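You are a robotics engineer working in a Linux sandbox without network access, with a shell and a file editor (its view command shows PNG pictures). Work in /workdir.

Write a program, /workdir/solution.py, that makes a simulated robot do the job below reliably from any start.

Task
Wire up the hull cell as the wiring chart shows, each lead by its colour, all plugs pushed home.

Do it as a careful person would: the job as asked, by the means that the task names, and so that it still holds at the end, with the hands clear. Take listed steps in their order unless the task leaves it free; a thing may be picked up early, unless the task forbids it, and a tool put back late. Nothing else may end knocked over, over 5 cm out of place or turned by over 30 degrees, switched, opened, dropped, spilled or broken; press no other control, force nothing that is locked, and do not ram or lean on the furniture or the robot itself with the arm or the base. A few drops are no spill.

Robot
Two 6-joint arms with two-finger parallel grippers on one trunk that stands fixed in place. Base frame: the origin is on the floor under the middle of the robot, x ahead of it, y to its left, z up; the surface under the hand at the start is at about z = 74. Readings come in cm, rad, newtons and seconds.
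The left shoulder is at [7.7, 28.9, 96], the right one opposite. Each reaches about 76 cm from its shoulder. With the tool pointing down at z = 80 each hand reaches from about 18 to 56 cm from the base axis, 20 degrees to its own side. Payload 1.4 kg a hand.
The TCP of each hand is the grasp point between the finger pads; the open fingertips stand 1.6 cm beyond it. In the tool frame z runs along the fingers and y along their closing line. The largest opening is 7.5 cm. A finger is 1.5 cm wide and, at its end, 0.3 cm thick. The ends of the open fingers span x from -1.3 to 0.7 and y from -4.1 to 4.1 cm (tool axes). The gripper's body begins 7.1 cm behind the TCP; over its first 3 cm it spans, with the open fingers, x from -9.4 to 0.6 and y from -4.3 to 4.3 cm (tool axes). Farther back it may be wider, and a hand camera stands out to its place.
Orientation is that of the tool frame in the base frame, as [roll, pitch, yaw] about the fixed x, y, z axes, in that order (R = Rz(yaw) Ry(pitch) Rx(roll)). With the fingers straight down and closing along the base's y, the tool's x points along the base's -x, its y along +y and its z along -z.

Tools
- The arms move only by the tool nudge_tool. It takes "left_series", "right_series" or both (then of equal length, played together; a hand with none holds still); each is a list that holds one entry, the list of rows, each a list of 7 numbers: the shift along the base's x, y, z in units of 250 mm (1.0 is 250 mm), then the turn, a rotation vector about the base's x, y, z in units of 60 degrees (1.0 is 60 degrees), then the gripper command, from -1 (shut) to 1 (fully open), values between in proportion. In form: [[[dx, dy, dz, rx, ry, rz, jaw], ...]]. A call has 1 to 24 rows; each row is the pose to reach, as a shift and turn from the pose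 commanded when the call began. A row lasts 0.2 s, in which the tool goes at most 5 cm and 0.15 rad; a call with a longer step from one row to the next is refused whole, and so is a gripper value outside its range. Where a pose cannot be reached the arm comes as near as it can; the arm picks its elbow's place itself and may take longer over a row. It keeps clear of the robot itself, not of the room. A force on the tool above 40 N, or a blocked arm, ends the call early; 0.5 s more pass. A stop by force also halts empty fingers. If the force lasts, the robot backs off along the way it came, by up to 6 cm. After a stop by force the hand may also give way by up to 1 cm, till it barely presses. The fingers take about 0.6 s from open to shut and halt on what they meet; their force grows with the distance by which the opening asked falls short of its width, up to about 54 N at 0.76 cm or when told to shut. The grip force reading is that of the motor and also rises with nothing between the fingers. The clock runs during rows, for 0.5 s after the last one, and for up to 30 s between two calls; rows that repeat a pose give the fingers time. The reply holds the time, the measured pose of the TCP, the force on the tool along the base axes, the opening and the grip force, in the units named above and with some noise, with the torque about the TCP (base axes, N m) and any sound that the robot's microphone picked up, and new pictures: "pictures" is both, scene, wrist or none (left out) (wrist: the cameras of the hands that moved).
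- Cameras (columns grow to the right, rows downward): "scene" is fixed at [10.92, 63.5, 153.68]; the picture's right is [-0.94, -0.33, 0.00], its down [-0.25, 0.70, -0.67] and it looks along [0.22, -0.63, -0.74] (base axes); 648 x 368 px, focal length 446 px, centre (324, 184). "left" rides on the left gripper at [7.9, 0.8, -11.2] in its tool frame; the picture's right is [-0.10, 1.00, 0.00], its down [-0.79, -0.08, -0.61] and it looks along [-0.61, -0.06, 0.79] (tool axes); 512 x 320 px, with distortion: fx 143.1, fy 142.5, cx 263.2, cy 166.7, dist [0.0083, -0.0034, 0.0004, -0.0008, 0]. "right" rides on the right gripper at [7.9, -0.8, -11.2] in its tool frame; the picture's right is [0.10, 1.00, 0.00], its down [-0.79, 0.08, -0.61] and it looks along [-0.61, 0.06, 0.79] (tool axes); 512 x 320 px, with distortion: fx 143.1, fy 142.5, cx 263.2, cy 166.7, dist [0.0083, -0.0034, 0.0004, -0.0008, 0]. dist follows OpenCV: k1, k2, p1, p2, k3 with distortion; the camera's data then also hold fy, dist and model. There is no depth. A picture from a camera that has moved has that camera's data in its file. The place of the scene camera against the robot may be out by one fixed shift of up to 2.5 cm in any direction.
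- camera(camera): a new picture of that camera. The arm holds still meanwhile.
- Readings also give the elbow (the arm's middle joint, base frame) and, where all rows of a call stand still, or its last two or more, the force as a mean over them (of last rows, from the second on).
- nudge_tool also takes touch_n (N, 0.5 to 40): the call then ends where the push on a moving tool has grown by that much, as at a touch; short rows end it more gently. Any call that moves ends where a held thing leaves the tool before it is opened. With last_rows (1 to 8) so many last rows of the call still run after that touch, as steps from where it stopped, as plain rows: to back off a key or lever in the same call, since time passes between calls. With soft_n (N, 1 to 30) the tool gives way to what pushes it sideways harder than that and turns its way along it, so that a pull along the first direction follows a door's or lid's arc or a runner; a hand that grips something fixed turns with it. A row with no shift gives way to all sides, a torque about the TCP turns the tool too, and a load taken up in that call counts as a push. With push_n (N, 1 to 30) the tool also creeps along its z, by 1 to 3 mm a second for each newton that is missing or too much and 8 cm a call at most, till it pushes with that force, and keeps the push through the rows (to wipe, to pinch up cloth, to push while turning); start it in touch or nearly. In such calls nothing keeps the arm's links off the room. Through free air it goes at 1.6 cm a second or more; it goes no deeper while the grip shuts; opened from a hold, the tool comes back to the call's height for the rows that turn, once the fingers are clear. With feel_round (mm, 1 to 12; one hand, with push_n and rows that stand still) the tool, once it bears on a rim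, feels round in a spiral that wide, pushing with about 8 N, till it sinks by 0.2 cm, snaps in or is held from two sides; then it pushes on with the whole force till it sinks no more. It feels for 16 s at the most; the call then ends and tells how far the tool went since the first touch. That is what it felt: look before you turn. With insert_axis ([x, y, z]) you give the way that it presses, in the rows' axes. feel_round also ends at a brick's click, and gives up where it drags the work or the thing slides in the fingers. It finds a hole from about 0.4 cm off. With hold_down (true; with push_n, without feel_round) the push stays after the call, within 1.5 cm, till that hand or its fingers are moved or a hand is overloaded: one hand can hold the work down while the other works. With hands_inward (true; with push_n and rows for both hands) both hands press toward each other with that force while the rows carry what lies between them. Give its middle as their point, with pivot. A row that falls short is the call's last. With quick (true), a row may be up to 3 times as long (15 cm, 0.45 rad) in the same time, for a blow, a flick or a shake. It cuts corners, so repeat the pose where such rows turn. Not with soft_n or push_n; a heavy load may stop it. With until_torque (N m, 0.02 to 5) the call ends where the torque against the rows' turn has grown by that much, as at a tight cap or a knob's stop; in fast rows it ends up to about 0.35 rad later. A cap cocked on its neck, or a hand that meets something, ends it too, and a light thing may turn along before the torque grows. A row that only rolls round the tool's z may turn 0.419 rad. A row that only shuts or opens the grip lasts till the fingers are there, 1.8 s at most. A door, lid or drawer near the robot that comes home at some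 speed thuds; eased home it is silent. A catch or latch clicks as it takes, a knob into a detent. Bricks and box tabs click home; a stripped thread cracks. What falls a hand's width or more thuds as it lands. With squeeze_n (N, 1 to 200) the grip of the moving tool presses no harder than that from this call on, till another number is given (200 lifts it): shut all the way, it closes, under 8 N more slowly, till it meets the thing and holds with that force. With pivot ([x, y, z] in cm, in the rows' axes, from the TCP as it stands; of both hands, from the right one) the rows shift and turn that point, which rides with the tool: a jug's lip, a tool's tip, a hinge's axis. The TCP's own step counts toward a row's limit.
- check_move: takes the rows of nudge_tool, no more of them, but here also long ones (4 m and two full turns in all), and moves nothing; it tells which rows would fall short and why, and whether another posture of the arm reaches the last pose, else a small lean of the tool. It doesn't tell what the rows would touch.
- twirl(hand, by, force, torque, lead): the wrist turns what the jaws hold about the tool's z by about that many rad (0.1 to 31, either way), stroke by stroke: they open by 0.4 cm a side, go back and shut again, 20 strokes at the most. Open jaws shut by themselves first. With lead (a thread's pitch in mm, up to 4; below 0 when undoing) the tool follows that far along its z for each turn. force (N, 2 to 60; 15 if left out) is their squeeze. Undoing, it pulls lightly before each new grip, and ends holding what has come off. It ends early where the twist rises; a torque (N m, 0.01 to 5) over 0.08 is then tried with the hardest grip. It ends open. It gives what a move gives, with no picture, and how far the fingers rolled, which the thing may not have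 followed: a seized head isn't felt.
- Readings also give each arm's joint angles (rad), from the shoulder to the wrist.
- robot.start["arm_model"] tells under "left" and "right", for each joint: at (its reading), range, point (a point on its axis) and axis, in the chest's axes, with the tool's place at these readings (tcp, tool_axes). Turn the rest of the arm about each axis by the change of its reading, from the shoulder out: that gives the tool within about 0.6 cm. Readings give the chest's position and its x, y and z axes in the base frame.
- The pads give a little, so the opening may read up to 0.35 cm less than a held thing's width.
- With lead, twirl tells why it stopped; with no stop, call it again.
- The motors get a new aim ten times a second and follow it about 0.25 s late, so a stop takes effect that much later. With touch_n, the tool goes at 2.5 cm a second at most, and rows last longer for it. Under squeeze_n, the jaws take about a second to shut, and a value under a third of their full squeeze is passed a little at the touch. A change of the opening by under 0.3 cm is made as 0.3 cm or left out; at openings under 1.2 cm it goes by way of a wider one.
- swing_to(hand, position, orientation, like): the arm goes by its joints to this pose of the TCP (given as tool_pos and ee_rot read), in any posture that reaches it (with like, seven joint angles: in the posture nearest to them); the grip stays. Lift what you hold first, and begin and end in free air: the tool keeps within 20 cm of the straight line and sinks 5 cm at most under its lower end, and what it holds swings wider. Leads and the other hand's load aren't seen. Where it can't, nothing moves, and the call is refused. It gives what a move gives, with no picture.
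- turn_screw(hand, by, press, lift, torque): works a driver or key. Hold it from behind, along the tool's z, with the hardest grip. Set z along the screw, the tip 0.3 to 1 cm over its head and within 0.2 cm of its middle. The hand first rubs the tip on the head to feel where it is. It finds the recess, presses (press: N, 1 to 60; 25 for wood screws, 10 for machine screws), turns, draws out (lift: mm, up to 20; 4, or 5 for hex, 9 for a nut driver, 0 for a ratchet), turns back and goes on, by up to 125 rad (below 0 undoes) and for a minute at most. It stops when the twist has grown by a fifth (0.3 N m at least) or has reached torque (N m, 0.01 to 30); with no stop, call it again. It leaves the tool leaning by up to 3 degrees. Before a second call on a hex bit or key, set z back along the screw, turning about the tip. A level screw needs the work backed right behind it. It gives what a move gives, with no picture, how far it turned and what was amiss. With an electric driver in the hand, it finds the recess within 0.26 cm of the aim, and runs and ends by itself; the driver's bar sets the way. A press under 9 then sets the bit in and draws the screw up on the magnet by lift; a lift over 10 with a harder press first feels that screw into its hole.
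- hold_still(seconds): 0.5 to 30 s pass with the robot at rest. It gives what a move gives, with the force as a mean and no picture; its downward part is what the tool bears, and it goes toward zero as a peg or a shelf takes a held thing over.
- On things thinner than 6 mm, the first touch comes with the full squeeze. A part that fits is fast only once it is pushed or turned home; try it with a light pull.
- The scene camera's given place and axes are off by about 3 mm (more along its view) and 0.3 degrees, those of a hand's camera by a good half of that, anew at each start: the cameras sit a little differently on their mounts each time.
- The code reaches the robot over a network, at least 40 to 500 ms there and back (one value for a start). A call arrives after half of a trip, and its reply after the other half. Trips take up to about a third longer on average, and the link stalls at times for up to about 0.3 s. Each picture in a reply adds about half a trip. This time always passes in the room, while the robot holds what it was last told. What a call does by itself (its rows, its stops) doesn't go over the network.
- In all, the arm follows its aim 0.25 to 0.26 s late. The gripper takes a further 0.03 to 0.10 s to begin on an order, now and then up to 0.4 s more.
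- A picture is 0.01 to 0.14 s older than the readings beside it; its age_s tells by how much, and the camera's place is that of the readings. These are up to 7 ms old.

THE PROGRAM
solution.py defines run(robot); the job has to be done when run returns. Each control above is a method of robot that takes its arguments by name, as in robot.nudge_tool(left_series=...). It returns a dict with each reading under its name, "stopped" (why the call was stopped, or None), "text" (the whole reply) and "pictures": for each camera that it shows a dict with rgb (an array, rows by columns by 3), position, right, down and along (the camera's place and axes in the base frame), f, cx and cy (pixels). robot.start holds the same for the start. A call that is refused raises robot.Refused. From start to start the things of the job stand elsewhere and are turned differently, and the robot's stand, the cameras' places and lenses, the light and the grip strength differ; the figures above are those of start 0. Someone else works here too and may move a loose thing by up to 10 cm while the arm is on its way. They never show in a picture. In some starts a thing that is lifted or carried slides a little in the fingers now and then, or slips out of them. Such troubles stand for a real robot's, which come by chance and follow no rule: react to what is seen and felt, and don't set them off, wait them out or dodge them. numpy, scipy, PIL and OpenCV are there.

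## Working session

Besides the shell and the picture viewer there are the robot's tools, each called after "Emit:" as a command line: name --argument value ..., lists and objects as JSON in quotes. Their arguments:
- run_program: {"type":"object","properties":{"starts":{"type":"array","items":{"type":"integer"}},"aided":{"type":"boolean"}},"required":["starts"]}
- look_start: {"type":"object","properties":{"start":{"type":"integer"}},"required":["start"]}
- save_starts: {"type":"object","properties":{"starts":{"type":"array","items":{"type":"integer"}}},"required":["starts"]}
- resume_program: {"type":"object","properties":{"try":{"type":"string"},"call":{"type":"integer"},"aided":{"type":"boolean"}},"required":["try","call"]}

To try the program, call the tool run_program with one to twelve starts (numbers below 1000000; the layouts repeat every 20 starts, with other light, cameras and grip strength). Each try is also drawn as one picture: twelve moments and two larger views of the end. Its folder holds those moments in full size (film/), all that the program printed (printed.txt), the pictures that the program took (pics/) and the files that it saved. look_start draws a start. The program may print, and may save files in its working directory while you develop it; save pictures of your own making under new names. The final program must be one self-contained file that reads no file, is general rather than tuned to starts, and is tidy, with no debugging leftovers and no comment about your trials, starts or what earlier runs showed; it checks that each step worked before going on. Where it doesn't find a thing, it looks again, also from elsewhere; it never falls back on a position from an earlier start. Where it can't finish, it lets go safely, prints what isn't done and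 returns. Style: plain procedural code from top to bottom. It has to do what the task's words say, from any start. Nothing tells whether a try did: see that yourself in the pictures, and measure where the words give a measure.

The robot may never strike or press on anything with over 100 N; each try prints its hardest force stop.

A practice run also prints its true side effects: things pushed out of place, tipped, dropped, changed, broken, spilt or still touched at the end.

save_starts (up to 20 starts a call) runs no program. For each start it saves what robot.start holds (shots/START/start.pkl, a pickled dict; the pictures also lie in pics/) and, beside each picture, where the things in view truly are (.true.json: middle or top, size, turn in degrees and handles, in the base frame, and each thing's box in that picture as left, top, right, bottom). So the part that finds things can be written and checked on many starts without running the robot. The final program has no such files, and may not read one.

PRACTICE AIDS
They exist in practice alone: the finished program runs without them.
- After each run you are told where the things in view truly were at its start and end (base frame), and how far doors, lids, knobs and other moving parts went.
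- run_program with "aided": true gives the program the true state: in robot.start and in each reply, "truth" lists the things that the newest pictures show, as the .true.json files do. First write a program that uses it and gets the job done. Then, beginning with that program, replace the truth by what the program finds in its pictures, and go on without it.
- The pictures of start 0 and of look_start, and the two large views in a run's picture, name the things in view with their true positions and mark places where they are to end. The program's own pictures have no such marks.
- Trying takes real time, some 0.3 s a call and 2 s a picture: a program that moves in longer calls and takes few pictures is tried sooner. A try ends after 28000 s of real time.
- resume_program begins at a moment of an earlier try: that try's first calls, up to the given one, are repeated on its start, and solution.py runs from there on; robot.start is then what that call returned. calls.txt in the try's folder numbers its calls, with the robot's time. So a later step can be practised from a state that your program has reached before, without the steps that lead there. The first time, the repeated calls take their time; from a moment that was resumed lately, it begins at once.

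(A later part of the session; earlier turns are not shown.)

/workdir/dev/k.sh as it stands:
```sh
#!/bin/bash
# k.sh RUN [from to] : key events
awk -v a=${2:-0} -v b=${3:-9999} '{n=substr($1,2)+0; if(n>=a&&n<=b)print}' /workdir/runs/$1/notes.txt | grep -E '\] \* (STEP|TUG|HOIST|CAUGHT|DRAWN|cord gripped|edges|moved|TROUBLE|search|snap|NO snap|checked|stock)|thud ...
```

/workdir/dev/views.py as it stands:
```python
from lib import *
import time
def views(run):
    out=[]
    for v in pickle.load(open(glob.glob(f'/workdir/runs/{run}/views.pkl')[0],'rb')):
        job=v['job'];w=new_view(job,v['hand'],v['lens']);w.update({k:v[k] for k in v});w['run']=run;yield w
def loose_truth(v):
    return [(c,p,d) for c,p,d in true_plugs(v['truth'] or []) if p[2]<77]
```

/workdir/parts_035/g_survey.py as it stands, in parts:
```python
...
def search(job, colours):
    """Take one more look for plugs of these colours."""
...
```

```bash
cd /workdir/dev && ./k.sh 042_start23 62 600 | grep -v search | cut -c1-110; echo; ./k.sh 042_start25 40 600 | grep -v search | awk '/STEP/{s=$0;next} {print s; print}' | cut -c1-110 | head -30;  python v4.py 042_start25
```

```text
[67] STEP black [44.79 -1.72] -107 left shift [0, 0, 15] cost 6.00 share 0.93 r 19
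[72] STEP black [44.62 -2.34] -105 left CATHODE [25, 46, 15] cost 2.52 share 1.00 r 21
[100] snap True
[107] STEP black [50.6 44.24] 76 left shift [0, 0, 0] cost 4.50 share 0.96 r 22
[110] STEP black [50.63 44.4 ] 78 left shift [0, 0, 0] cost 3.50 share 0.98 r 21
[114] TROUBLE the plug isn't where it was
[118] STEP black [50.81 44.19] 75 left shift [0, 0, 0] high cost 6.05 share 0.97 r 24
[121] STEP black [50.66 44.38] 78 left shift [0, 0, 0] high cost 5.05 share 0.99 r 21
[132] DRAWN [39.01 42.14 91.94] 21.64 [11.9, -0.7, -11.6]
[138] STEP blue [41.92 30.7 ] 87 left shift [-20, -15, 0] back cost 3.52 share 1.02 r 22
[142] STEP blue [41.73 30.6 ] 89 left shift [-20, -15, 0] back cost 3.52 share 0.94 r 21
[157] STEP black [39.19 41.84] 78 left MINUS [0, 46, 0] cost 0.00 share 0.78 r 25
[161] STEP black [39.28 42.12] 79 left MINUS [0, 46, 0] cost 0.00 share 0.90 r 21
[170] TROUBLE the fingers didn't shut on the plug alone
[174] STEP black [39.5 41.48] 81 left MINUS [-25, 46, 0] cost 2.00 share 0.96 r 23
[177] STEP black [39.74 42.01] 81 left MINUS [-25, 46, 0] cost 2.00 share 0.84 r 20
[190] moved rectifier 0.70 [ 0.49 -0.09 -0.02]
[211] snap True
[216] TUG yellow [33.68 24.3 74.73] 9 ('left', array([33. , 17.25]), np.float64(6.39430131618359))
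[223] cord gripped 0.27 [29.94 12.21] [32.37 19.17]
[230] STEP yellow [30.44 19.42] 91 left shift [0, 0, 0] high clutter 0.18 cost 3.93 share 1.02 r 26
[232] STEP blue [36.46 27.9 ] 60 left HEAT [0, 46, 0] cost 2.40 share 0.96 r 23
[234] STEP blue [33.01 24.03] 75 left HEAT [-12, 46, 0] clutter 0.05 cost 0.48 share 0.93 r 18
[265] snap True
[271] STEP blue [ 40.21 -12.31] -67 left HEATER [0, 46, 0] cost 0.00 share 0.95 r 26
[276] STEP blue [ 40.14 -12.48] -66 left HEATER [0, 46, 0] cost 0.00 share 0.87 r 19
[300] snap True
[322] STEP yellow [ 32.6 -18.57] -85 left OUT [0, 46, 0] cost 2.40 share 0.97 r 22
[326] STEP yellow [ 32.55 -19.72] -84 left OUT [0, 46, 0] cost 0.00 share 0.95 r 20
[354] snap True
[359] STEP yellow [29.41 22.75] 79 right ANODE [12, 46, 0] clutter 0.69 cost 3.68 share 0.86 r 26
[364] STEP yellow [29.18 22.77] 79 right ANODE [0, 46, 0] clutter 1.00 cost 5.00 share 0.77 r 19
[374] TROUBLE the plug has slipped out
[380] STEP yellow [30.13 24.9 ] 91 left ANODE [-25, 46, 0] clutter 0.61 cost 5.92 share 0.51 r 23
[400] TUG yellow [28.95 34.7 74.7 ] 23 ('left', array([30.5 , 19.75]), np.float64(6.527416333628398))
[408] cord gripped 0.27 [36. 12.2] [30.92 26.54]
[417] STEP yellow [35.06 18.1 ] 76 right ANODE [25, 46, 0] clutter 0.50 cost 3.50 share 0.74 r 23
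[429] STEP yellow [35.16 18.25] 73 right ANODE [25, 46, 0] clutter 0.46 cost 3.87 share 0.64 r 22
[443] STEP yellow [35.06 18.21] 74 right ANODE [12, 46, 0] clutter 0.58 cost 3.14 share 0.74 r 23
[448] STEP yellow [34.98 18.24] 73 right ANODE [0, 46, 0] clutter 0.07 cost 0.34 share 0.72 r 19
[462] moved hull cell 6 [-3.48 -1.26 -0.31]
[476] moved hull cell 0.70 [ 0.69 -0.05 0.15]
[494] NO snap True
[544] NO snap False
[546] TROUBLE the plug won't go in
[553] STEP yellow [35.55 17.8 ] 78 left ANODE [-12, 46, 0] cost 0.23 share 0.80 r 20
[557] STEP yellow [35.53 17.53] 77 left ANODE [-12, 46, 0] clutter 0.19 cost 1.19 share 0.92 r 20
[590] snap True


[44] stock ['blue', 'red', 'yellow', 'black'] 4 [('black', [37.0, -13.0]), ('black', [17.0, -8.0]), ('blue', [
[47] STEP blue [42.97 21.1 ] 82 left HEAT [0, 46, 0] cost 0.02 share 0.89 r 20
[59] moved rectifier 0.70 [ 0.07 0.03 -0.02]
[47] STEP blue [42.97 21.1 ] 82 left HEAT [0, 46, 0] cost 0.02 share 0.89 r 20
[73] snap True
[47] STEP blue [42.97 21.1 ] 82 left HEAT [0, 46, 0] cost 0.02 share 0.89 r 20
[81] TUG blue [ 38.85 -14.03 74.61] 13 ('right', array([36. , -7.25]), np.float64(2.5762146232491783))
[47] STEP blue [42.97 21.1 ] 82 left HEAT [0, 46, 0] cost 0.02 share 0.89 r 20
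[87] cord gripped 0.31 [26.88 -3.23] [32.93 -7.86]
[47] STEP blue [42.97 21.1 ] 82 left HEAT [0, 46, 0] cost 0.02 share 0.89 r 20
[97] TUG blue [ 30.85 -10.34 74.74] 27 ('left', array([26.75, -5. ]), np.float64(4.229489205024731))
[47] STEP blue [42.97 21.1 ] 82 left HEAT [0, 46, 0] cost 0.02 share 0.89 r 20
[107] cord gripped 0.36 [35.88 2.77] [32.57 -3.33]
[119] STEP blue [40.7 -2.66] -14 left HEATER [0, 46, 0] cost 0.00 share 0.93 r 21
[131] moved hull cell 0.70 [-0.03 -0.02 0.01]
[119] STEP blue [40.7 -2.66] -14 left HEATER [0, 46, 0] cost 0.00 share 0.93 r 21
[146] snap True
[170] STEP red [37.78 33.1 ] 82 left PLUS [0, 46, 0] cost 0.00 share 0.96 r 19
[196] snap True
[220] STEP red [ 26.37 -27.68] -100 right IN [25, 46, -15] cost 2.50 share 0.94 r 21
[242] snap True
[264] STEP yellow [ 32.26 -30.11] -101 right OUT [25, 46, 0] cost 1.00 share 0.94 r 20
[286] snap True
[297] STEP yellow [34.56 8.78] 99 right ANODE [12, 46, 0] clutter 0.44 cost 2.43 share 0.82 r 21
[314] TROUBLE the hand didn't get there
[325] STEP yellow [34.16 10.16] 105 right ANODE [0, 46, 0] clutter 1.00 cost 6.50 share 0.77 r 20
[369] NO snap False
[325] STEP yellow [34.16 10.16] 105 right ANODE [0, 46, 0] clutter 1.00 cost 6.50 share 0.77 r 20
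[375] moved hull cell 0.70 [-0.28 -0.01 -0.03]
start25 161 yel r  from 34,-14,-72 laid 34,-24,-72 ended 33,-24,-75
start25 212 red r anch chord -111 slack 5 from 27,-20,-86 laid 27,-27,-87 ended 27,-27,-98
start25 255 bla r  from 41,-13,-98 laid 28,-19,-98 ended 27,-19,-138
start25 469 bla l anch chord 126 slack 15 from 33,22,120 laid 30,29,90 ended 30,30,105
```

```bash
cd /workdir/dev && cat > s1.py <<'E'
import glob,re,sys,numpy as np
rows=[]
for f in sorted(sum([glob.glob(f'/workdir/runs/{r}_*/notes.txt') for r in sys.argv[1:]],[])):
    L=open(f).read().split('\n');cur=None;st=None
    for l in L:
        if '* STEP' in l: st=l
        if '] close' in l and st:
            m=re.search(r'STEP (\w+) \[\s*(\S+)\s+(\S+)\s*\] (\S+) (\w+) (\w+) .*lean (\[.*?\]).*clutter (\S+).*share (\S+)',st)
            cur=dict(run=f.split('/')[-2],n=l.split(']')[0][1:],c=m[1],x=float(m[2]),y=float(m[3]),hand=m[5],so=m[6],grip=m[7],high='high' in st,cl=float(m[8]),share=float(m[9]),pitch=0,out=[],gap=None,soft=None);rows.append(cur)
            mm=re.search(r'array\(\[([^\]]*)\]\)\)$',l);cur['z']=float(mm[1].split(',')[2]) if mm else 0
        if cur is None: continue
        if '* gently' in l: cur['soft']=float(l.split()[-2])
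        if '* gripped' in l: cur['gap']=float(l.split()[-2])
        if '* held' in l: cur['pitch']+=float(l.split('[')[-1].strip(' ]').split()[1])
        if 'TROUBLE' in l: cur['out'].append(l.split('TROUBLE ')[1][:22])
        if '* NO snap' in l: cur['out'].append('nosnap')
        if 'mark step' in l: cur=None
if __name__=='__main__':
  for firm in (1,0):
    for a,b in ((0,.01),(.01,.15),(.15,.4),(.4,.8),(.8,9)):
        R=[r for r in rows if (r['so']!='shift')==firm and a<=r['cl']<b]
        print('firm' if firm else 'shift',a,b,len(R),'bad',sum(bool(r['out']) for r in R),'pitch>7:',sum(abs(r['pitch'])>7 for r in R))
  for r in rows:
    if (r['out'] or abs(r['pitch'])>7 or r['cl']>.75) and r['run'] not in('035_start9','032_start3'):print(r['run'][1:3]+r['run'][9:].rjust(3),r['n'],r['c'][:3],'%.0f,%.0f'%(r['x'],r['y']),r['hand'][0],r['so'][:4],r['grip'].replace(' ',''),'H'*r['high'],'cl',r['cl'],'sh',r['share'],'z',r['z'],r['soft'],r['gap'],'p%.0f'%r['pitch'],*r['out'])
E
python s1.py 032 035 042
```

```text
firm 0 0.01 163 bad 18 pitch>7: 3
firm 0.01 0.15 54 bad 7 pitch>7: 2
firm 0.15 0.4 37 bad 5 pitch>7: 1
firm 0.4 0.8 21 bad 5 pitch>7: 3
firm 0.8 9 28 bad 6 pitch>7: 2
shift 0 0.01 60 bad 7 pitch>7: 0
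shift 0.01 0.15 18 bad 2 pitch>7: 0
shift 0.15 0.4 10 bad 0 pitch>7: 0
shift 0.4 0.8 0 bad 0 pitch>7: 0
shift 0.8 9 0 bad 0 pitch>7: 0
32 11 48 blu 46,36 l HEAT [-25,46,-15]  cl 0.04 sh 0.96 z 74.72 None None p0 stopped in row 9 (left
32 11 219 yel 31,-20 l OUT [0,46,0]  cl 1.0 sh 0.95 z 75.01 None 1.28 p-0
32 12 46 blu 45,-15 l HEAT [12,46,15]  cl 0.01 sh 0.92 z 74.82 None 1.27 p-15 nosnap
32 12 279 red 23,29 r PLUS [0,46,0]  cl 1.0 sh 0.95 z 74.95 None 1.3 p6 the hand didn't get th
32 12 310 red 24,29 l PLUS [-12,46,15]  cl 0.0 sh 0.94 z 75.35 None 1.3 p3 nosnap nosnap the plug won't go in
32 12 435 red 24,29 r PLUS [12,46,0]  cl 1.0 sh 0.91 z 74.89 None 1.3 p1 nosnap nosnap the plug won't go in
32 13 180 yel 24,25 r ANOD [0,46,0]  cl 1.0 sh 0.92 z 75.43 None 1.31 p7
32 13 240 yel 29,-25 l OUT [0,46,0]  cl 1.0 sh 0.93 z 74.91 None 1.29 p2
32 15 104 blu 42,17 r HEAT [-12,46,-15]  cl 0.9 sh 0.89 z 74.76 None 1.29 p1
32 15 223 bla 36,27 l MINU [0,46,0]  cl 0.0 sh 0.96 z 74.59 None None p0 stopped in row 9 (left
32 15 263 yel 24,18 r ANOD [0,46,0]  cl 1.0 sh 0.92 z 75.04 None None p0 stopped in row 11 (rig
32 15 299 yel 30,21 r ANOD [-12,46,0]  cl 0.89 sh 0.91 z 74.87 None 1.29 p1
32 15 326 yel 26,-24 r OUT [-12,46,-15]  cl 0.68 sh 0.97 z 75.27 None 1.29 p-1 nosnap
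32 15 498 red 24,13 r PLUS [0,46,0]  cl 1.0 sh 0.96 z 75.19 None 1.29 p2
32 17 130 bla 28,37 l MINU [0,46,0]  cl 0.0 sh 0.96 z 74.88 None 1.32 p0 there is no clear way
32 17 172 bla 32,-15 l CATH [0,46,0]  cl 0.0 sh 0.98 z 74.84 None 1.32 p0 there is no clear way
32 17 189 bla 33,-14 r CATH [12,46,0]  cl 0.0 sh 0.98 z 74.83 None 1.32 p0 there is no clear way
32 17 207 bla 33,-15 l CATH [0,46,0]  cl 0.0 sh 0.99 z 74.85 None 1.32 p0 there is no clear way
32 17 225 bla 33,-14 r CATH [12,46,0]  cl 0.0 sh 0.98 z 74.78 None 1.3 p0 there is no clear way
32 17 351 red 17,-20 r shif [0,-30,-40]  cl 0.0 sh 0.98 z 74.39 None 0.0 p0 the fingers didn't shu
32 17 378 bla 33,-14 l CATH [0,46,0]  cl 0.16 sh 0.96 z 74.86 None 1.28 p0 nosnap
32 19 155 yel 30,-9 l OUT [0,46,0]  cl 0.0 sh 0.97 z 74.84 None 1.3 p0 nosnap
32 19 288 blu 27,32 l HEAT [0,46,0]  cl 0.83 sh 0.98 z 74.93 None 1.3 p-1
32 19 348 red 26,-21 l IN [0,46,0]  cl 0.0 sh 0.93 z 74.89 None 1.3 p3 nosnap nosnap the plug won't go in
32 19 423 red 26,-21 l IN [0,46,0]  cl 0.0 sh 0.93 z 74.98 None 1.3 p2 nosnap nosnap the plug won't go in
32 19 479 red 26,-21 l IN [0,46,0]  cl 0.0 sh 0.93 z 75.05 None 1.27 p-0 nosnap nosnap the plug won't go in
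32  5 298 red 25,-25 r shif [0,0,0]  cl 0.0 sh 0.95 z 74.57 None None p0 stopped in row 9 (righ
35  0 184 yel 22,23 r ANOD [0,46,0]  cl 1.0 sh 0.94 z 75.12 None 1.3 p2
35  0 225 yel 22,-26 l OUT [-12,46,0]  cl 0.16 sh 0.96 z 74.98 None 1.32 p0 stopped in row 5 (left
35  1 262 red 28,-15 r shif [0,0,0]  cl 0.0 sh 0.58 z 75.44 None 1.82 p0 the fingers didn't shu
35 14 225 yel 24,26 r ANOD [0,46,0]  cl 1.0 sh 0.95 z 75.27 None 1.28 p1
35 17 139 bla 28,37 l MINU [0,46,0]  cl 0.0 sh 0.98 z 74.94 None 1.3 p0 there is no clear way
35 17 154 bla 28,37 l MINU [0,46,0]  cl 0.0 sh 0.98 z 74.93 None 1.3 p0 there is no clear way
35 17 233 yel 24,27 r ANOD [25,46,0]  cl 1.0 sh 0.58 z 74.74 None 1.32 p10
35 19 99 blu 42,35 l HEAT [-12,46,0]  cl 0.02 sh 0.97 z 75.1 None 0.55 p0 the fingers didn't shu
35  2 196 yel 24,25 r ANOD [0,46,0]  cl 1.0 sh 0.89 z 74.85 None 1.3 p1
35  2 374 red 23,33 r PLUS [12,46,0]  cl 1.0 sh 0.94 z 74.97 None 1.3 p3
35  4 103 blu 43,-12 l HEAT [0,46,0]  cl 1.0 sh 0.95 z 74.81 None 1.25 p6
35  4 224 yel 30,21 r ANOD [0,46,0]  cl 0.95 sh 0.91 z 74.89 None 1.25 p5
35  6 215 yel 33,20 r ANOD [-12,46,0]  cl 0.94 sh 0.93 z 74.72 None 1.29 p8
35  6 247 yel 27,-30 r OUT [0,46,0]  cl 0.64 sh 0.88 z 74.95 None 1.44 p0 the fingers didn't shu
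35  7 247 yel 27,19 r ANOD [0,46,0]  cl 1.0 sh 0.88 z 74.97 None 1.28 p1
35  8 294 yel 24,25 r ANOD [0,46,0]  cl 1.0 sh 0.97 z 75.01 None 1.32 p0
42 20 195 yel 24,-16 l OUT [0,46,0]  cl 0.0 sh 0.94 z 74.84 1.38 1.3 p8
42 22 189 yel 23,26 r ANOD [12,46,0]  cl 1.0 sh 0.96 z 74.7 1.55 None p0 stopped in row 3 (righ
42 23 55 bla 44,-1 r shif [0,40,0]  cl 0.03 sh 0.92 z 74.79 1.38 1.3 p0 stopped in row 7 (righ
42 23 114 bla 51,44 l shif [0,0,0]  cl 0.0 sh 0.98 z 74.79 None None p0 the plug isn't where i
42 23 164 bla 39,42 l MINU [0,46,0]  cl 0.0 sh 0.9 z 75.15 1.89 1.83 p0 the fingers didn't shu
42 23 180 bla 40,42 l MINU [-25,46,0]  cl 0.0 sh 0.84 z 75.1 1.36 1.29 p7
42 23 367 yel 29,23 r ANOD [0,46,0]  cl 1.0 sh 0.77 z 74.89 1.68 1.3 p0 the plug has slipped o
42 23 451 yel 35,18 r ANOD [0,46,0]  cl 0.07 sh 0.72 z 74.96 1.36 1.27 p15 nosnap nosnap the plug won't go in
42 25 300 yel 35,9 r ANOD [12,46,0]  cl 0.44 sh 0.82 z 74.96 1.37 1.32 p16 the hand didn't get th
42 25 328 yel 34,10 r ANOD [0,46,0]  cl 1.0 sh 0.77 z 75.52 1.37 1.32 p1 nosnap
42 31 204 yel 24,27 r ANOD [0,46,0]  cl 1.0 sh 0.95 z 74.97 1.36 1.29 p-0
42 33 106 blu 41,-18 l HEAT [0,46,0]  cl 0.28 sh 0.86 z 74.63 1.38 1.3 p7
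42 33 252 yel 24,27 r ANOD [0,46,0]  cl 1.0 sh 0.96 z 75.13 1.36 1.28 p3
42 33 288 yel 30,-23 l OUT [0,46,0]  cl 0.93 sh 0.92 z 74.87 1.36 1.32 p1
42 33 367 red 29,30 l PLUS [0,46,0]  cl 0.42 sh 0.96 z 75.02 1.36 1.3 p8
42 35 213 yel 24,18 r ANOD [0,46,0]  cl 1.0 sh 0.94 z 75.09 1.33 1.29 p-0
42 35 264 yel 38,-19 r OUT [12,46,0]  cl 1.07 sh 0.95 z 74.92 1.37 1.29 p2
42 37 186 yel 27,29 r ANOD [0,46,0]  cl 0.62 sh 0.86 z 74.76 1.36 1.3 p25 stopped in row 3 (righ
```

```bash
cd /workdir; wc -l parts/*.py; cat mk.sh; cat parts/a_head.py parts/f_motion.py
```

```text
  250 parts/a_head.py
   21 parts/b_shapes.py
  138 parts/c_vision.py
  200 parts/d_devices.py
  174 parts/e_plugs.py
  222 parts/f_motion.py
  112 parts/g_survey.py
  308 parts/h_plan.py
  123 parts/i_pick.py
  165 parts/i_tug.py
  171 parts/j_insert.py
  119 parts/k_run.py
 2003 total
#!/bin/bash
cd /workdir; cat parts/[a-y]_*.py dev/dbg.py dev/$1.py > solution.py; python -m py_compile solution.py
"""Wire up the Hull cell: put both plugs of each lead into the sockets that the chart names.

Lengths are in cm, angles in rad, poses are 4 x 4 matrices in the base frame. A plug's frame has its
origin in the middle of the body and x along the pin. A device's frame has its origin on the table
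under the middle of the front panel and x pointing into the device.
"""
import contextlib
import functools
import itertools

import cv2
import numpy as np
from scipy import ndimage
from scipy.linalg import block_diag
from scipy.optimize import least_squares
from scipy.spatial.transform import Rotation

DEG = np.pi / 180
HANDS = ("left", "right")
SIDE = {"left": 1, "right": -1}
OTHER = {"left": "right", "right": "left"}
TABLE = 74.0

# The wiring chart, left socket first. Each socket is ringed in the colour of its lead.
CHART = {"black": ("MINUS", "CATHODE"), "blue": ("HEAT", "HEATER"),
         "yellow": ("ANODE", "OUT"), "red": ("PLUS", "IN")}
LEAD_LENGTH = {"black": 42.0, "blue": 42.0, "yellow": 34.0, "red": 50.0}
# Depth, width and height of each device.
DEVICES = {"rectifier": (16.0, 18.0, 10.3), "hull cell": (12.0, 17.0, 14.2), "ammeter": (11.0, 12.5, 12.8)}
# Device, ring colour and distance to the left of the panel's middle.
SOCKETS = {"MINUS": ("rectifier", "black", 5.5), "HEAT": ("rectifier", "blue", 0.0),
           "PLUS": ("rectifier", "red", -5.5), "CATHODE": ("hull cell", "black", 5.5),
           "HEATER": ("hull cell", "blue", 0.0), "ANODE": ("hull cell", "yellow", -5.5),
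           "OUT": ("ammeter", "yellow", 3.0), "IN": ("ammeter", "red", -3.0)}
SOCKET_HEIGHT = 4.2
RING_RADIUS = 1.0
BODY = 1.6      # half the length of a plug's body
HALF = 0.7      # half its width
PIN = 1.4       # length of the pin
SLEEVE = 1.2    # length of the sleeve round the cord
CORD = 0.25     # radius of the cord
CLOSE = 24.0    # from nearer than this a plug is seen well
SLAB = (np.eye(4), (-20, -44, 79), (16.3, 44, 86))    # the robot's own deck, which overhangs the table

GROUND = np.stack(np.meshgrid(np.arange(18, 60, 2), np.arange(-44, 56, 2), TABLE + HALF), -1).reshape(-1, 3)

JOINTS = [0, 1, 3, 4, 5, 6]
FRICTION = np.array([0.006, 0.014, 0.006, 0.009, 0.012, 0.006])    # how far each joint trails its aim
STIFFNESS = np.array([80.0, 80.0, 80.0, 20.0, 15.0, 15.0])         # N m per rad
BACKLASH = np.array([0.18, 0.0, 0.0, 0.03, 0.06, 0.08]) * DEG      # how far each joint trails its reading
SLACK = np.array([0.1, 0.12, 0.15, 0.25, 0.3, 0.3]) * DEG          # what is left unexplained in a posture


# ---------------------------------------------------------------- geometry

def turn(vector):
    return cv2.Rodrigues(np.asarray(vector, float))[0]


def turn_vector(rotation):
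    return cv2.Rodrigues(np.ascontiguousarray(rotation))[0].ravel()


def pose(position=(0, 0, 0), rotation=np.eye(3)):
    matrix = np.eye(4)
    matrix[:3, :3], matrix[:3, 3] = rotation, position
    return matrix


def flat_pose(x, y, z, yaw):
    return pose((x, y, z), turn((0, 0, yaw)))


def inverse(frame):
    return pose(-frame[:3, 3] @ frame[:3, :3], frame[:3, :3].T)


def carry(frame, points):
    return np.asarray(points, float) @ frame[:3, :3].T + frame[:3, 3]


def shifted(frame, shift):
    return pose(frame[:3, 3] + shift, frame[:3, :3])


def difference(goal, frame):
    """Shift and rotation vector that take frame to goal."""
    return np.r_[goal[:3, 3] - frame[:3, 3], turn_vector(goal[:3, :3] @ frame[:3, :3].T)]


def distance_between(frame, other):
    return np.linalg.norm(frame[:3, 3] - other[:3, 3])


def between(frame, goal, share):
    step = difference(goal, frame) * share
    return pose(frame[:3, 3] + step[:3], turn(step[3:]) @ frame[:3, :3])


def heading(frame):
    return np.arctan2(frame[1, 0], frame[0, 0])


def wrapped(angle):
    return (angle + np.pi) % (2 * np.pi) - np.pi


def hand_pose(position, yaw=0.0, tilt=0.0, lean=0.0):
    """Fingers down, tilted forward, leant about the forward line, then turned by yaw."""
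    return pose(position, turn((0, 0, yaw)) @ turn((lean, 0, 0)) @ turn((0, -tilt, 0)) @ np.diag([-1.0, 1, -1]))


def doubt(*spreads):
    return np.diag(np.square(spreads))


def box_distance(points, box):
    """Signed distance of points from a box given as (frame, low corner, high corner)."""
    frame, low, high = box
    local = carry(inverse(frame), points)
    out = np.maximum(np.subtract(low, local), np.subtract(local, high))
    return np.linalg.norm(np.maximum(out, 0), axis=-1) + np.minimum(out.max(-1), 0)


def box_hides(eye, points, box):
    """Which points lie behind the box when seen from eye."""
    frame, low, high = box
    start = carry(inverse(frame), eye)
    ray = carry(inverse(frame), points) - start + 1e-9
    a, b = (low - start) / ray, (high - start) / ray
    enter, leave = np.minimum(a, b).max(-1), np.maximum(a, b).min(-1)
    return (enter < leave) & (enter < 1) & (leave > 0)


# ---------------------------------------------------------------- arm model

def forward(arm, joints):
    """Tool pose, and a point on and the direction of each joint's axis."""
    rotation, shift = np.eye(3), np.zeros(3)
    points, axes = np.empty((6, 3)), np.empty((6, 3))
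    for j in range(6):
        points[j], axes[j] = rotation @ arm["points"][j] + shift, rotation @ arm["axes"][j]
        step = turn(axes[j] * (joints[j] - arm["at"][j]))
        rotation, shift = step @ rotation, step @ (shift - points[j]) + points[j]
    return pose(shift, rotation) @ arm["tool"], points, axes


def jacobian(arm, joints):
    tool, points, axes = forward(arm, joints)
    return tool, np.vstack([np.cross(axes, tool[:3, 3] - points).T, axes.T])


def solve(arm, goal, joints):
    """Joint angles that put the tool at goal, starting the search from joints; or None."""
    weight = np.array([0.05, 0.05, 0.05, 1, 1, 1])
    for _ in range(25):
        tool, slope = jacobian(arm, joints)
        error, slope = difference(goal, tool) * weight, slope * weight[:, None]
        if np.abs(error).max() < 1e-4:
            return joints
        step = np.linalg.solve(slope.T @ slope + 3e-4 * np.eye(6), slope.T @ error)
        new = np.clip(joints + step * min(1, 0.7 / np.abs(step).max()), arm["low"] - 0.1, arm["high"] + 0.1)
        if np.abs(new - joints).max() < 0.05 * min(np.abs(error).max(), 0.1):
            return None
        joints = new
    return None


def read_pose(reply, hand):
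    return pose(reply[hand + "_tool_pos"], Rotation.from_euler("xyz", reply[hand + "_ee_rot"]).as_matrix())


def new_arm(start, hand):
    model = start["arm_model"][hand]
    chest = pose(start["chest position"], np.array(start["chest axes"]).T)
    axes = np.array(model["axis"])[JOINTS] @ chest[:3, :3].T
    low, high = np.array(model["range"])[JOINTS].T
    tool_axes = Rotation.from_matrix(np.array(model["tool_axes"]).T).as_matrix()
    picture = start["pictures"][hand]
    camera_axes = np.array([picture["right"], picture["down"], picture["along"]]).T
    camera = pose(picture["position"], Rotation.from_matrix(camera_axes).as_matrix())
    return {"at": np.array(model["at"])[JOINTS], "low": low, "high": high,
            "points": carry(chest, np.array(model["point"])[JOINTS]),
            "axes": axes / np.linalg.norm(axes, axis=1, keepdims=True),
            "tool": chest @ pose(model["tcp"], tool_axes),
            "mount": inverse(read_pose(start, hand)) @ camera,
            "joints": np.array(start[hand + "_joint angles"])[JOINTS],
            "aim": np.array(start[hand + "_joint angles"])[JOINTS], "lash": np.zeros(6), "slack": np.zeros(6),
            "droop": np.zeros(6), "opening": start[hand + "_finger_gap"], "held": None}


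def new_job(robot):
    """All that is known. The state holds each arm's joint offsets and shift, and each device's x, y and yaw."""
    spread = np.tile(np.r_[np.array([0.7, 1, 1, 3, 2, 4]) * DEG, 0.7, 0.7, 0.6], 2)
    job = {"robot": robot, "arms": {hand: new_arm(robot.start, hand) for hand in HANDS},
           "state": np.zeros(27), "covariance": np.diag(np.r_[spread, np.tile([30, 30, 1], 3)] ** 2),
           "found": set(), "plugged": set(), "wedged": set(), "loose": [], "decoys": [], "misses": [], "sounds": [],
           "stations": [], "views": [], "order": list(CHART), "edges": [13.0, -55.0],
           "leads": {colour: {"chance": np.exp(-(((GROUND[:, :2] - (38, 5)) / (18, 42)) ** 4).sum(1)),
                              "looks": 0, "shifts": 0, "tugs": 0, "caught": None, "drawn": False} for colour in CHART}}
    take_in(job, robot.start)
    return job


def take_in(job, reply):
    """Store a reply; the joint angles are refined by the tool's pose, which is read more finely."""
    job["reply"] = reply
    job["sounds"] += [str(reply["heard"])] if reply.get("heard") else []
    for hand, arm in job["arms"].items():
        joints = np.array(reply[hand + "_joint angles"])[JOINTS]
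        tool, slope = jacobian(arm, joints)
        weight = np.array([0.3, 0.3, 0.3, 1, 1, 1])
        slope, error = slope * weight[:, None], difference(read_pose(reply, hand), tool) * weight
        joints = joints + np.linalg.solve(slope.T @ slope + 0.1 * np.eye(6), slope.T @ error)
        arm["lash"] = np.clip(arm["lash"] - (joints - arm["joints"]), -BACKLASH, BACKLASH)
        arm["joints"], arm["gap"] = joints, reply[hand + "_finger_gap"]


def arm_part(hand):
    return slice(9 * HANDS.index(hand), 9 * HANDS.index(hand) + 9)


def device_part(device):
    return slice(18 + 3 * list(DEVICES).index(device), 21 + 3 * list(DEVICES).index(device))


def true_pose(job, hand, joints, state):
    errors = state[arm_part(hand)]
    return shifted(forward(job["arms"][hand], joints + errors[:6])[0], errors[6:])


def tool_pose(job, hand):
    """Where the tool truly is."""
    arm = job["arms"][hand]
    return true_pose(job, hand, arm["joints"] + arm["lash"] + arm["slack"], job["state"])


def device_pose(state, device):
    x, y, yaw = state[device_part(device)]
    return flat_pose(x, y, TABLE, yaw)


def socket_pose(state, socket):
    device, _, offset = SOCKETS[socket]
    return device_pose(state, device) @ pose((0, offset, SOCKET_HEIGHT))


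def sockets_of(device):
    return [socket for socket in SOCKETS if SOCKETS[socket][0] == device]

# ---------------------------------------------------------------- moving

class Trouble(Exception):
    """A step didn't work."""


def joints_for(job, hand, goal, near=None, margin=0.04):
    """The readings at which the tool truly is at goal, or None if it is out of reach."""
    arm, errors = job["arms"][hand], job["state"][arm_part(hand)]
    offsets = errors[:6] + arm["slack"]
    if near is None:
        away = goal[:3, 3] - 15 * goal[:3, 2] - arm["points"][0]
        near = np.array([-SIDE[hand] * np.arctan2(away[1], away[0]), 0.6, 1.2, 0.6, np.pi / 2, 0]) - offsets
    joints = solve(arm, shifted(goal, -errors[6:]), near + offsets)
    if joints is None or (joints - offsets < arm["low"] + margin).any() or (joints - offsets > arm["high"] - margin).any():
        return None
    return joints - offsets


def pose_at(job, hand, joints):
    return true_pose(job, hand, joints + job["arms"][hand]["slack"], job["state"])


@functools.cache
def hand_points(gap):
    """Points all over the fingers, the gripper's body, the wrist and the camera, in the tool frame."""
    gap, shares = max(gap, 2 * HALF), np.linspace(0, 1, 6)[:, None]
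    fingers = [a + shares * (b - a) for part in finger_shape(gap) for a, b in itertools.combinations(part, 2)]
    body = list(itertools.product(np.linspace(-9.4, 0.6, 5), np.linspace(-4.6, 4.6, 5), (-7.1, -10.1)))
    wrist = [circle(z, 3.8, 8)[:, ::-1] - (4.4, 0, 0) for z in (-13, -17, -21)]
    camera = list(itertools.product((4.5, 7.2, 9.9), (-2, 0, 2), (-10.3, -13.3)))
    return np.vstack(fingers + [body, camera] + wrist)


def obstacles(job, hand):
    """Boxes that a hand has to keep out of."""
    plugs = [(seated_pose(job, socket), (-BODY - SLEEVE - 1, -HALF, -HALF), (BODY, HALF, HALF))
             for socket in job["plugged"]]
    other = (tool_pose(job, OTHER[hand]), (-10, -5, -24), (10, 5, 2))
    return device_boxes(job) + plugs + [SLAB, other]


def clearance(tool, points, boxes):
    return min(box_distance(carry(tool, points), box).min() for box in boxes)


def deck_gap(job, hand, joints):
    """The hand's distance from the deck as the robot reckons it; the robot won't go where there is none."""
    return clearance(forward(job["arms"][hand], joints)[0], hand_points(2 * HALF), [SLAB])


def line_to(job, hand, start, goal, joints, margin=0.02):
    """Joint angles along a straight line of the tool, or None."""
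    step = difference(goal, start)
    count = int(max(np.linalg.norm(step[:3]) / 2, np.linalg.norm(step[3:]) / 0.1)) + 1
    path = []
    for share in np.arange(1, count + 1) / count:
        joints = joints_for(job, hand, between(start, goal, share), joints, margin)
        if joints is None:
            return None
        path.append(joints)
    return path


def sweep_to(job, hand, start, goal):
    """Joint angles along a straight line of the joints."""
    count = int(np.abs(goal - start).sum() / 0.08) + 1
    return list(start + (goal - start) * (np.arange(1, count + 1) / count)[:, None])


def route(job, hand, goal, room):
    """A short path to goal that leaves room to everything known and doesn't stretch the held lead."""
    arm, start = job["arms"][hand], tool_pose(job, hand)
    end = joints_for(job, hand, goal, margin=0.02)
    if end is None:
        return None
    points, boxes, held = hand_points(arm["opening"]), obstacles(job, hand), arm["held"]
    if held:
        points = np.vstack([points, carry(held["grip"], [(x, 0, -HALF) for x in (-BODY, BODY, BODY + PIN)])])
    ends = [(frame[:3, 3], clearance(frame, points, boxes), carry(frame, points)[:, 2].min() - TABLE)
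            for frame in (start, goal)]
    least_gap = min(0.7, deck_gap(job, hand, arm["joints"]) - 0.1)

    def is_clear(path):
        for joints in path or []:
            tool = pose_at(job, hand, joints)
            if deck_gap(job, hand, joints) < least_gap:
                return False
            gain = [0.15 * np.linalg.norm(tool[:3, 3] - place) - 0.2 for place, _, _ in ends]
            if clearance(tool, points, boxes) < min(room, ends[0][1] + gain[0], ends[1][1] + gain[1]):
                return False
            if carry(tool, points)[:, 2].min() - TABLE < min(6.0, ends[0][2] + gain[0], ends[1][2] + gain[1]):
                return False
            if held and held["anchor"] is not None:
                if np.linalg.norm(tool[:3, 3] - held["anchor"]) > max(held["range"], *(
                        np.linalg.norm(place - held["anchor"]) + 1 for place, _, _ in ends)):
                    return False
        return path is not None

    path = line_to(job, hand, start, goal, arm["joints"])
    if is_clear(path):
        return path
    for height, inward in itertools.product((0, 84, 88, 93, 99, 105), (0, 0.5, 1)):
        ways = [shifted(frame, (inward * (30 - frame[0, 3]), 0, max(height - frame[2, 3], 0))) for frame in (start, goal)]
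        rise = line_to(job, hand, start, ways[0], arm["joints"], 0)
        fall = line_to(job, hand, goal, ways[1], end, 0)
        if is_clear(rise) and is_clear(fall):
            for across in (line_to(job, hand, *ways, rise[-1]), sweep_to(job, hand, rise[-1], fall[-1])):
                if is_clear(across):
                    return rise + across + fall[::-1] + [end]
    return None


def nudge(job, hand, steps, **options):
    """Send rows given as shifts and rotation vectors from the pose now commanded."""
    jaw = job["arms"][hand]["opening"] / 3.75 - 1
    rows = [[*map(float, step[:3] / 25), *map(float, step[3:] / (60 * DEG)), float(np.clip(jaw, -1, 1))] for step in steps]
    try:
        take_in(job, job["robot"].nudge_tool(**{hand + "_series": [rows]}, **options))
    except job["robot"].Refused as refusal:
        raise Trouble("a move was refused: " + str(refusal)) from refusal
    why = job["reply"]["stopped"] or next((key for key in job["reply"] if "out of reach" in key), None)
    if why:
        job["arms"][hand]["aim"] = job["arms"][hand]["joints"]
        raise Trouble(str(why))


def drive(job, hand, aims):
    """Give the joints these aims one after another."""
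    arm = job["arms"][hand]
    aims = list(np.clip(aims, arm["low"] + 0.025, arm["high"] - 0.025))
    rows, frames = [arm["aim"]], [forward(arm, arm["aim"])[0]]
    for aim in aims + aims[-1:]:
        step, last = difference(forward(arm, aim)[0], frames[-1]), rows[-1]
        count = int(max(np.linalg.norm(step[:3]) / 4.5, np.linalg.norm(step[3:]) / 0.135,
                        abs(aim[2] - last[2]) / (0.03 + 0.04 * aim[2] ** 2))) + 1    # a stretched arm swings easily
        rows += [last + (aim - last) * k / count for k in range(1, count + 1)]
        frames += [forward(arm, row)[0] for row in rows[-count:]]
    for first in range(0, len(rows) - 1, 24):
        nudge(job, hand, [difference(frame, frames[first]) for frame in frames[first + 1:first + 25]])
    arm["aim"] = aims[-1]


def follow(job, hand, path):
    """Run along joint angles; each joint is aimed past its goal by what friction and play will take."""
    arm = job["arms"][hand]
    aims, joints, lead = [], arm["joints"] + arm["lash"], np.clip(arm["aim"] - arm["joints"], -FRICTION, FRICTION)
    for goal in path:
        moves = np.abs(goal - joints) > 0.0015
        lead = np.where(moves, np.sign(goal - joints) * (FRICTION + BACKLASH), lead)
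        joints = np.where(moves, goal, joints)
        aims.append(joints + lead)
    drive(job, hand, aims)
    note("lag", hand, (arm["aim"] - arm["joints"]) * 1e3)


def slide(job, hand, goal):
    """Go in a straight line, as far as it is in reach."""
    start = tool_pose(job, hand)
    for share in (1, 0.8, 0.6, 0.4):
        path = line_to(job, hand, start, between(start, goal, share), job["arms"][hand]["joints"], 0)
        if path is not None:
            return follow(job, hand, path)
    return None


def travel(job, hand, goal):
    path = route(job, hand, goal, 2.0) or route(job, hand, goal, 1.0) or route(job, hand, goal, 0.2)
    if path is None:
        raise Trouble("there is no clear way")
    follow(job, hand, path)
    job["arms"][hand]["droop"] *= 0.5
    if distance_between(tool_pose(job, hand), goal) > 3:
        raise Trouble("the hand didn't get there")


def shake(job, hand, middle, rows, ramp):
    """Aim at middle with a slight, dying shake that frees the joints of their friction.

    The joints swing against one another, so that the tool itself hardly does.
    """
    arm, count = job["arms"][hand], np.arange(rows)
    slope = jacobian(arm, middle)[1][:3] * [[1], [1], [2]]
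    swings = [FRICTION * (first, 1, *rest) for first, *rest in itertools.product((1, -1), repeat=5)]
    swing = min(swings, key=lambda swing: np.linalg.norm(slope @ swing))
    shares, sizes = np.minimum((count + 1) / ramp, 1), np.linspace(3.0, 0.4, rows) * (-1) ** count
    drive(job, hand, [arm["aim"] + (middle - arm["aim"]) * share + size * swing for share, size in zip(shares, sizes)] + [middle])


def settle(job, hand, goal, tolerance):
    """Bring the tool exactly to a nearby goal in free air, and learn how far the joints droop there."""
    arm = job["arms"][hand]
    joints = joints_for(job, hand, goal, arm["joints"], 0)
    if joints is None:
        raise Trouble("a pose is out of reach")
    if distance_between(tool_pose(job, hand), goal) > 3:
        slide(job, hand, goal)
    for _ in range(3):
        shake(job, hand, joints + arm["droop"], 13, 4)
        arm["droop"] = np.clip(arm["droop"] + 0.6 * (joints - arm["joints"]), -2 * FRICTION, 2 * FRICTION)
        note("settle", hand, difference(goal, tool_pose(job, hand))[:3], arm["droop"] * 1e3)
        if distance_between(tool_pose(job, hand), goal) < tolerance:
            return
    if distance_between(tool_pose(job, hand), goal) > 1:
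        raise Trouble("the hand didn't get there")


def set_fingers(job, hand, opening, squeeze=200):
    job["arms"][hand]["opening"] = opening
    nudge(job, hand, [np.zeros(6)] * 3, squeeze_n=squeeze)


def look(job, hand, search=()):
    """Take a picture with a hand's camera, and learn from the sockets that it shows."""
    if job["arms"][hand]["joints"][2] < 1.3:
        take_in(job, job["robot"].hold_still(seconds=0.8))
    view = job["view"] = new_view(job, hand, job["robot"].camera(camera=hand)["pictures"][hand])
    sight_sockets(job, view, search)
    seen(job, view)
    return view
```

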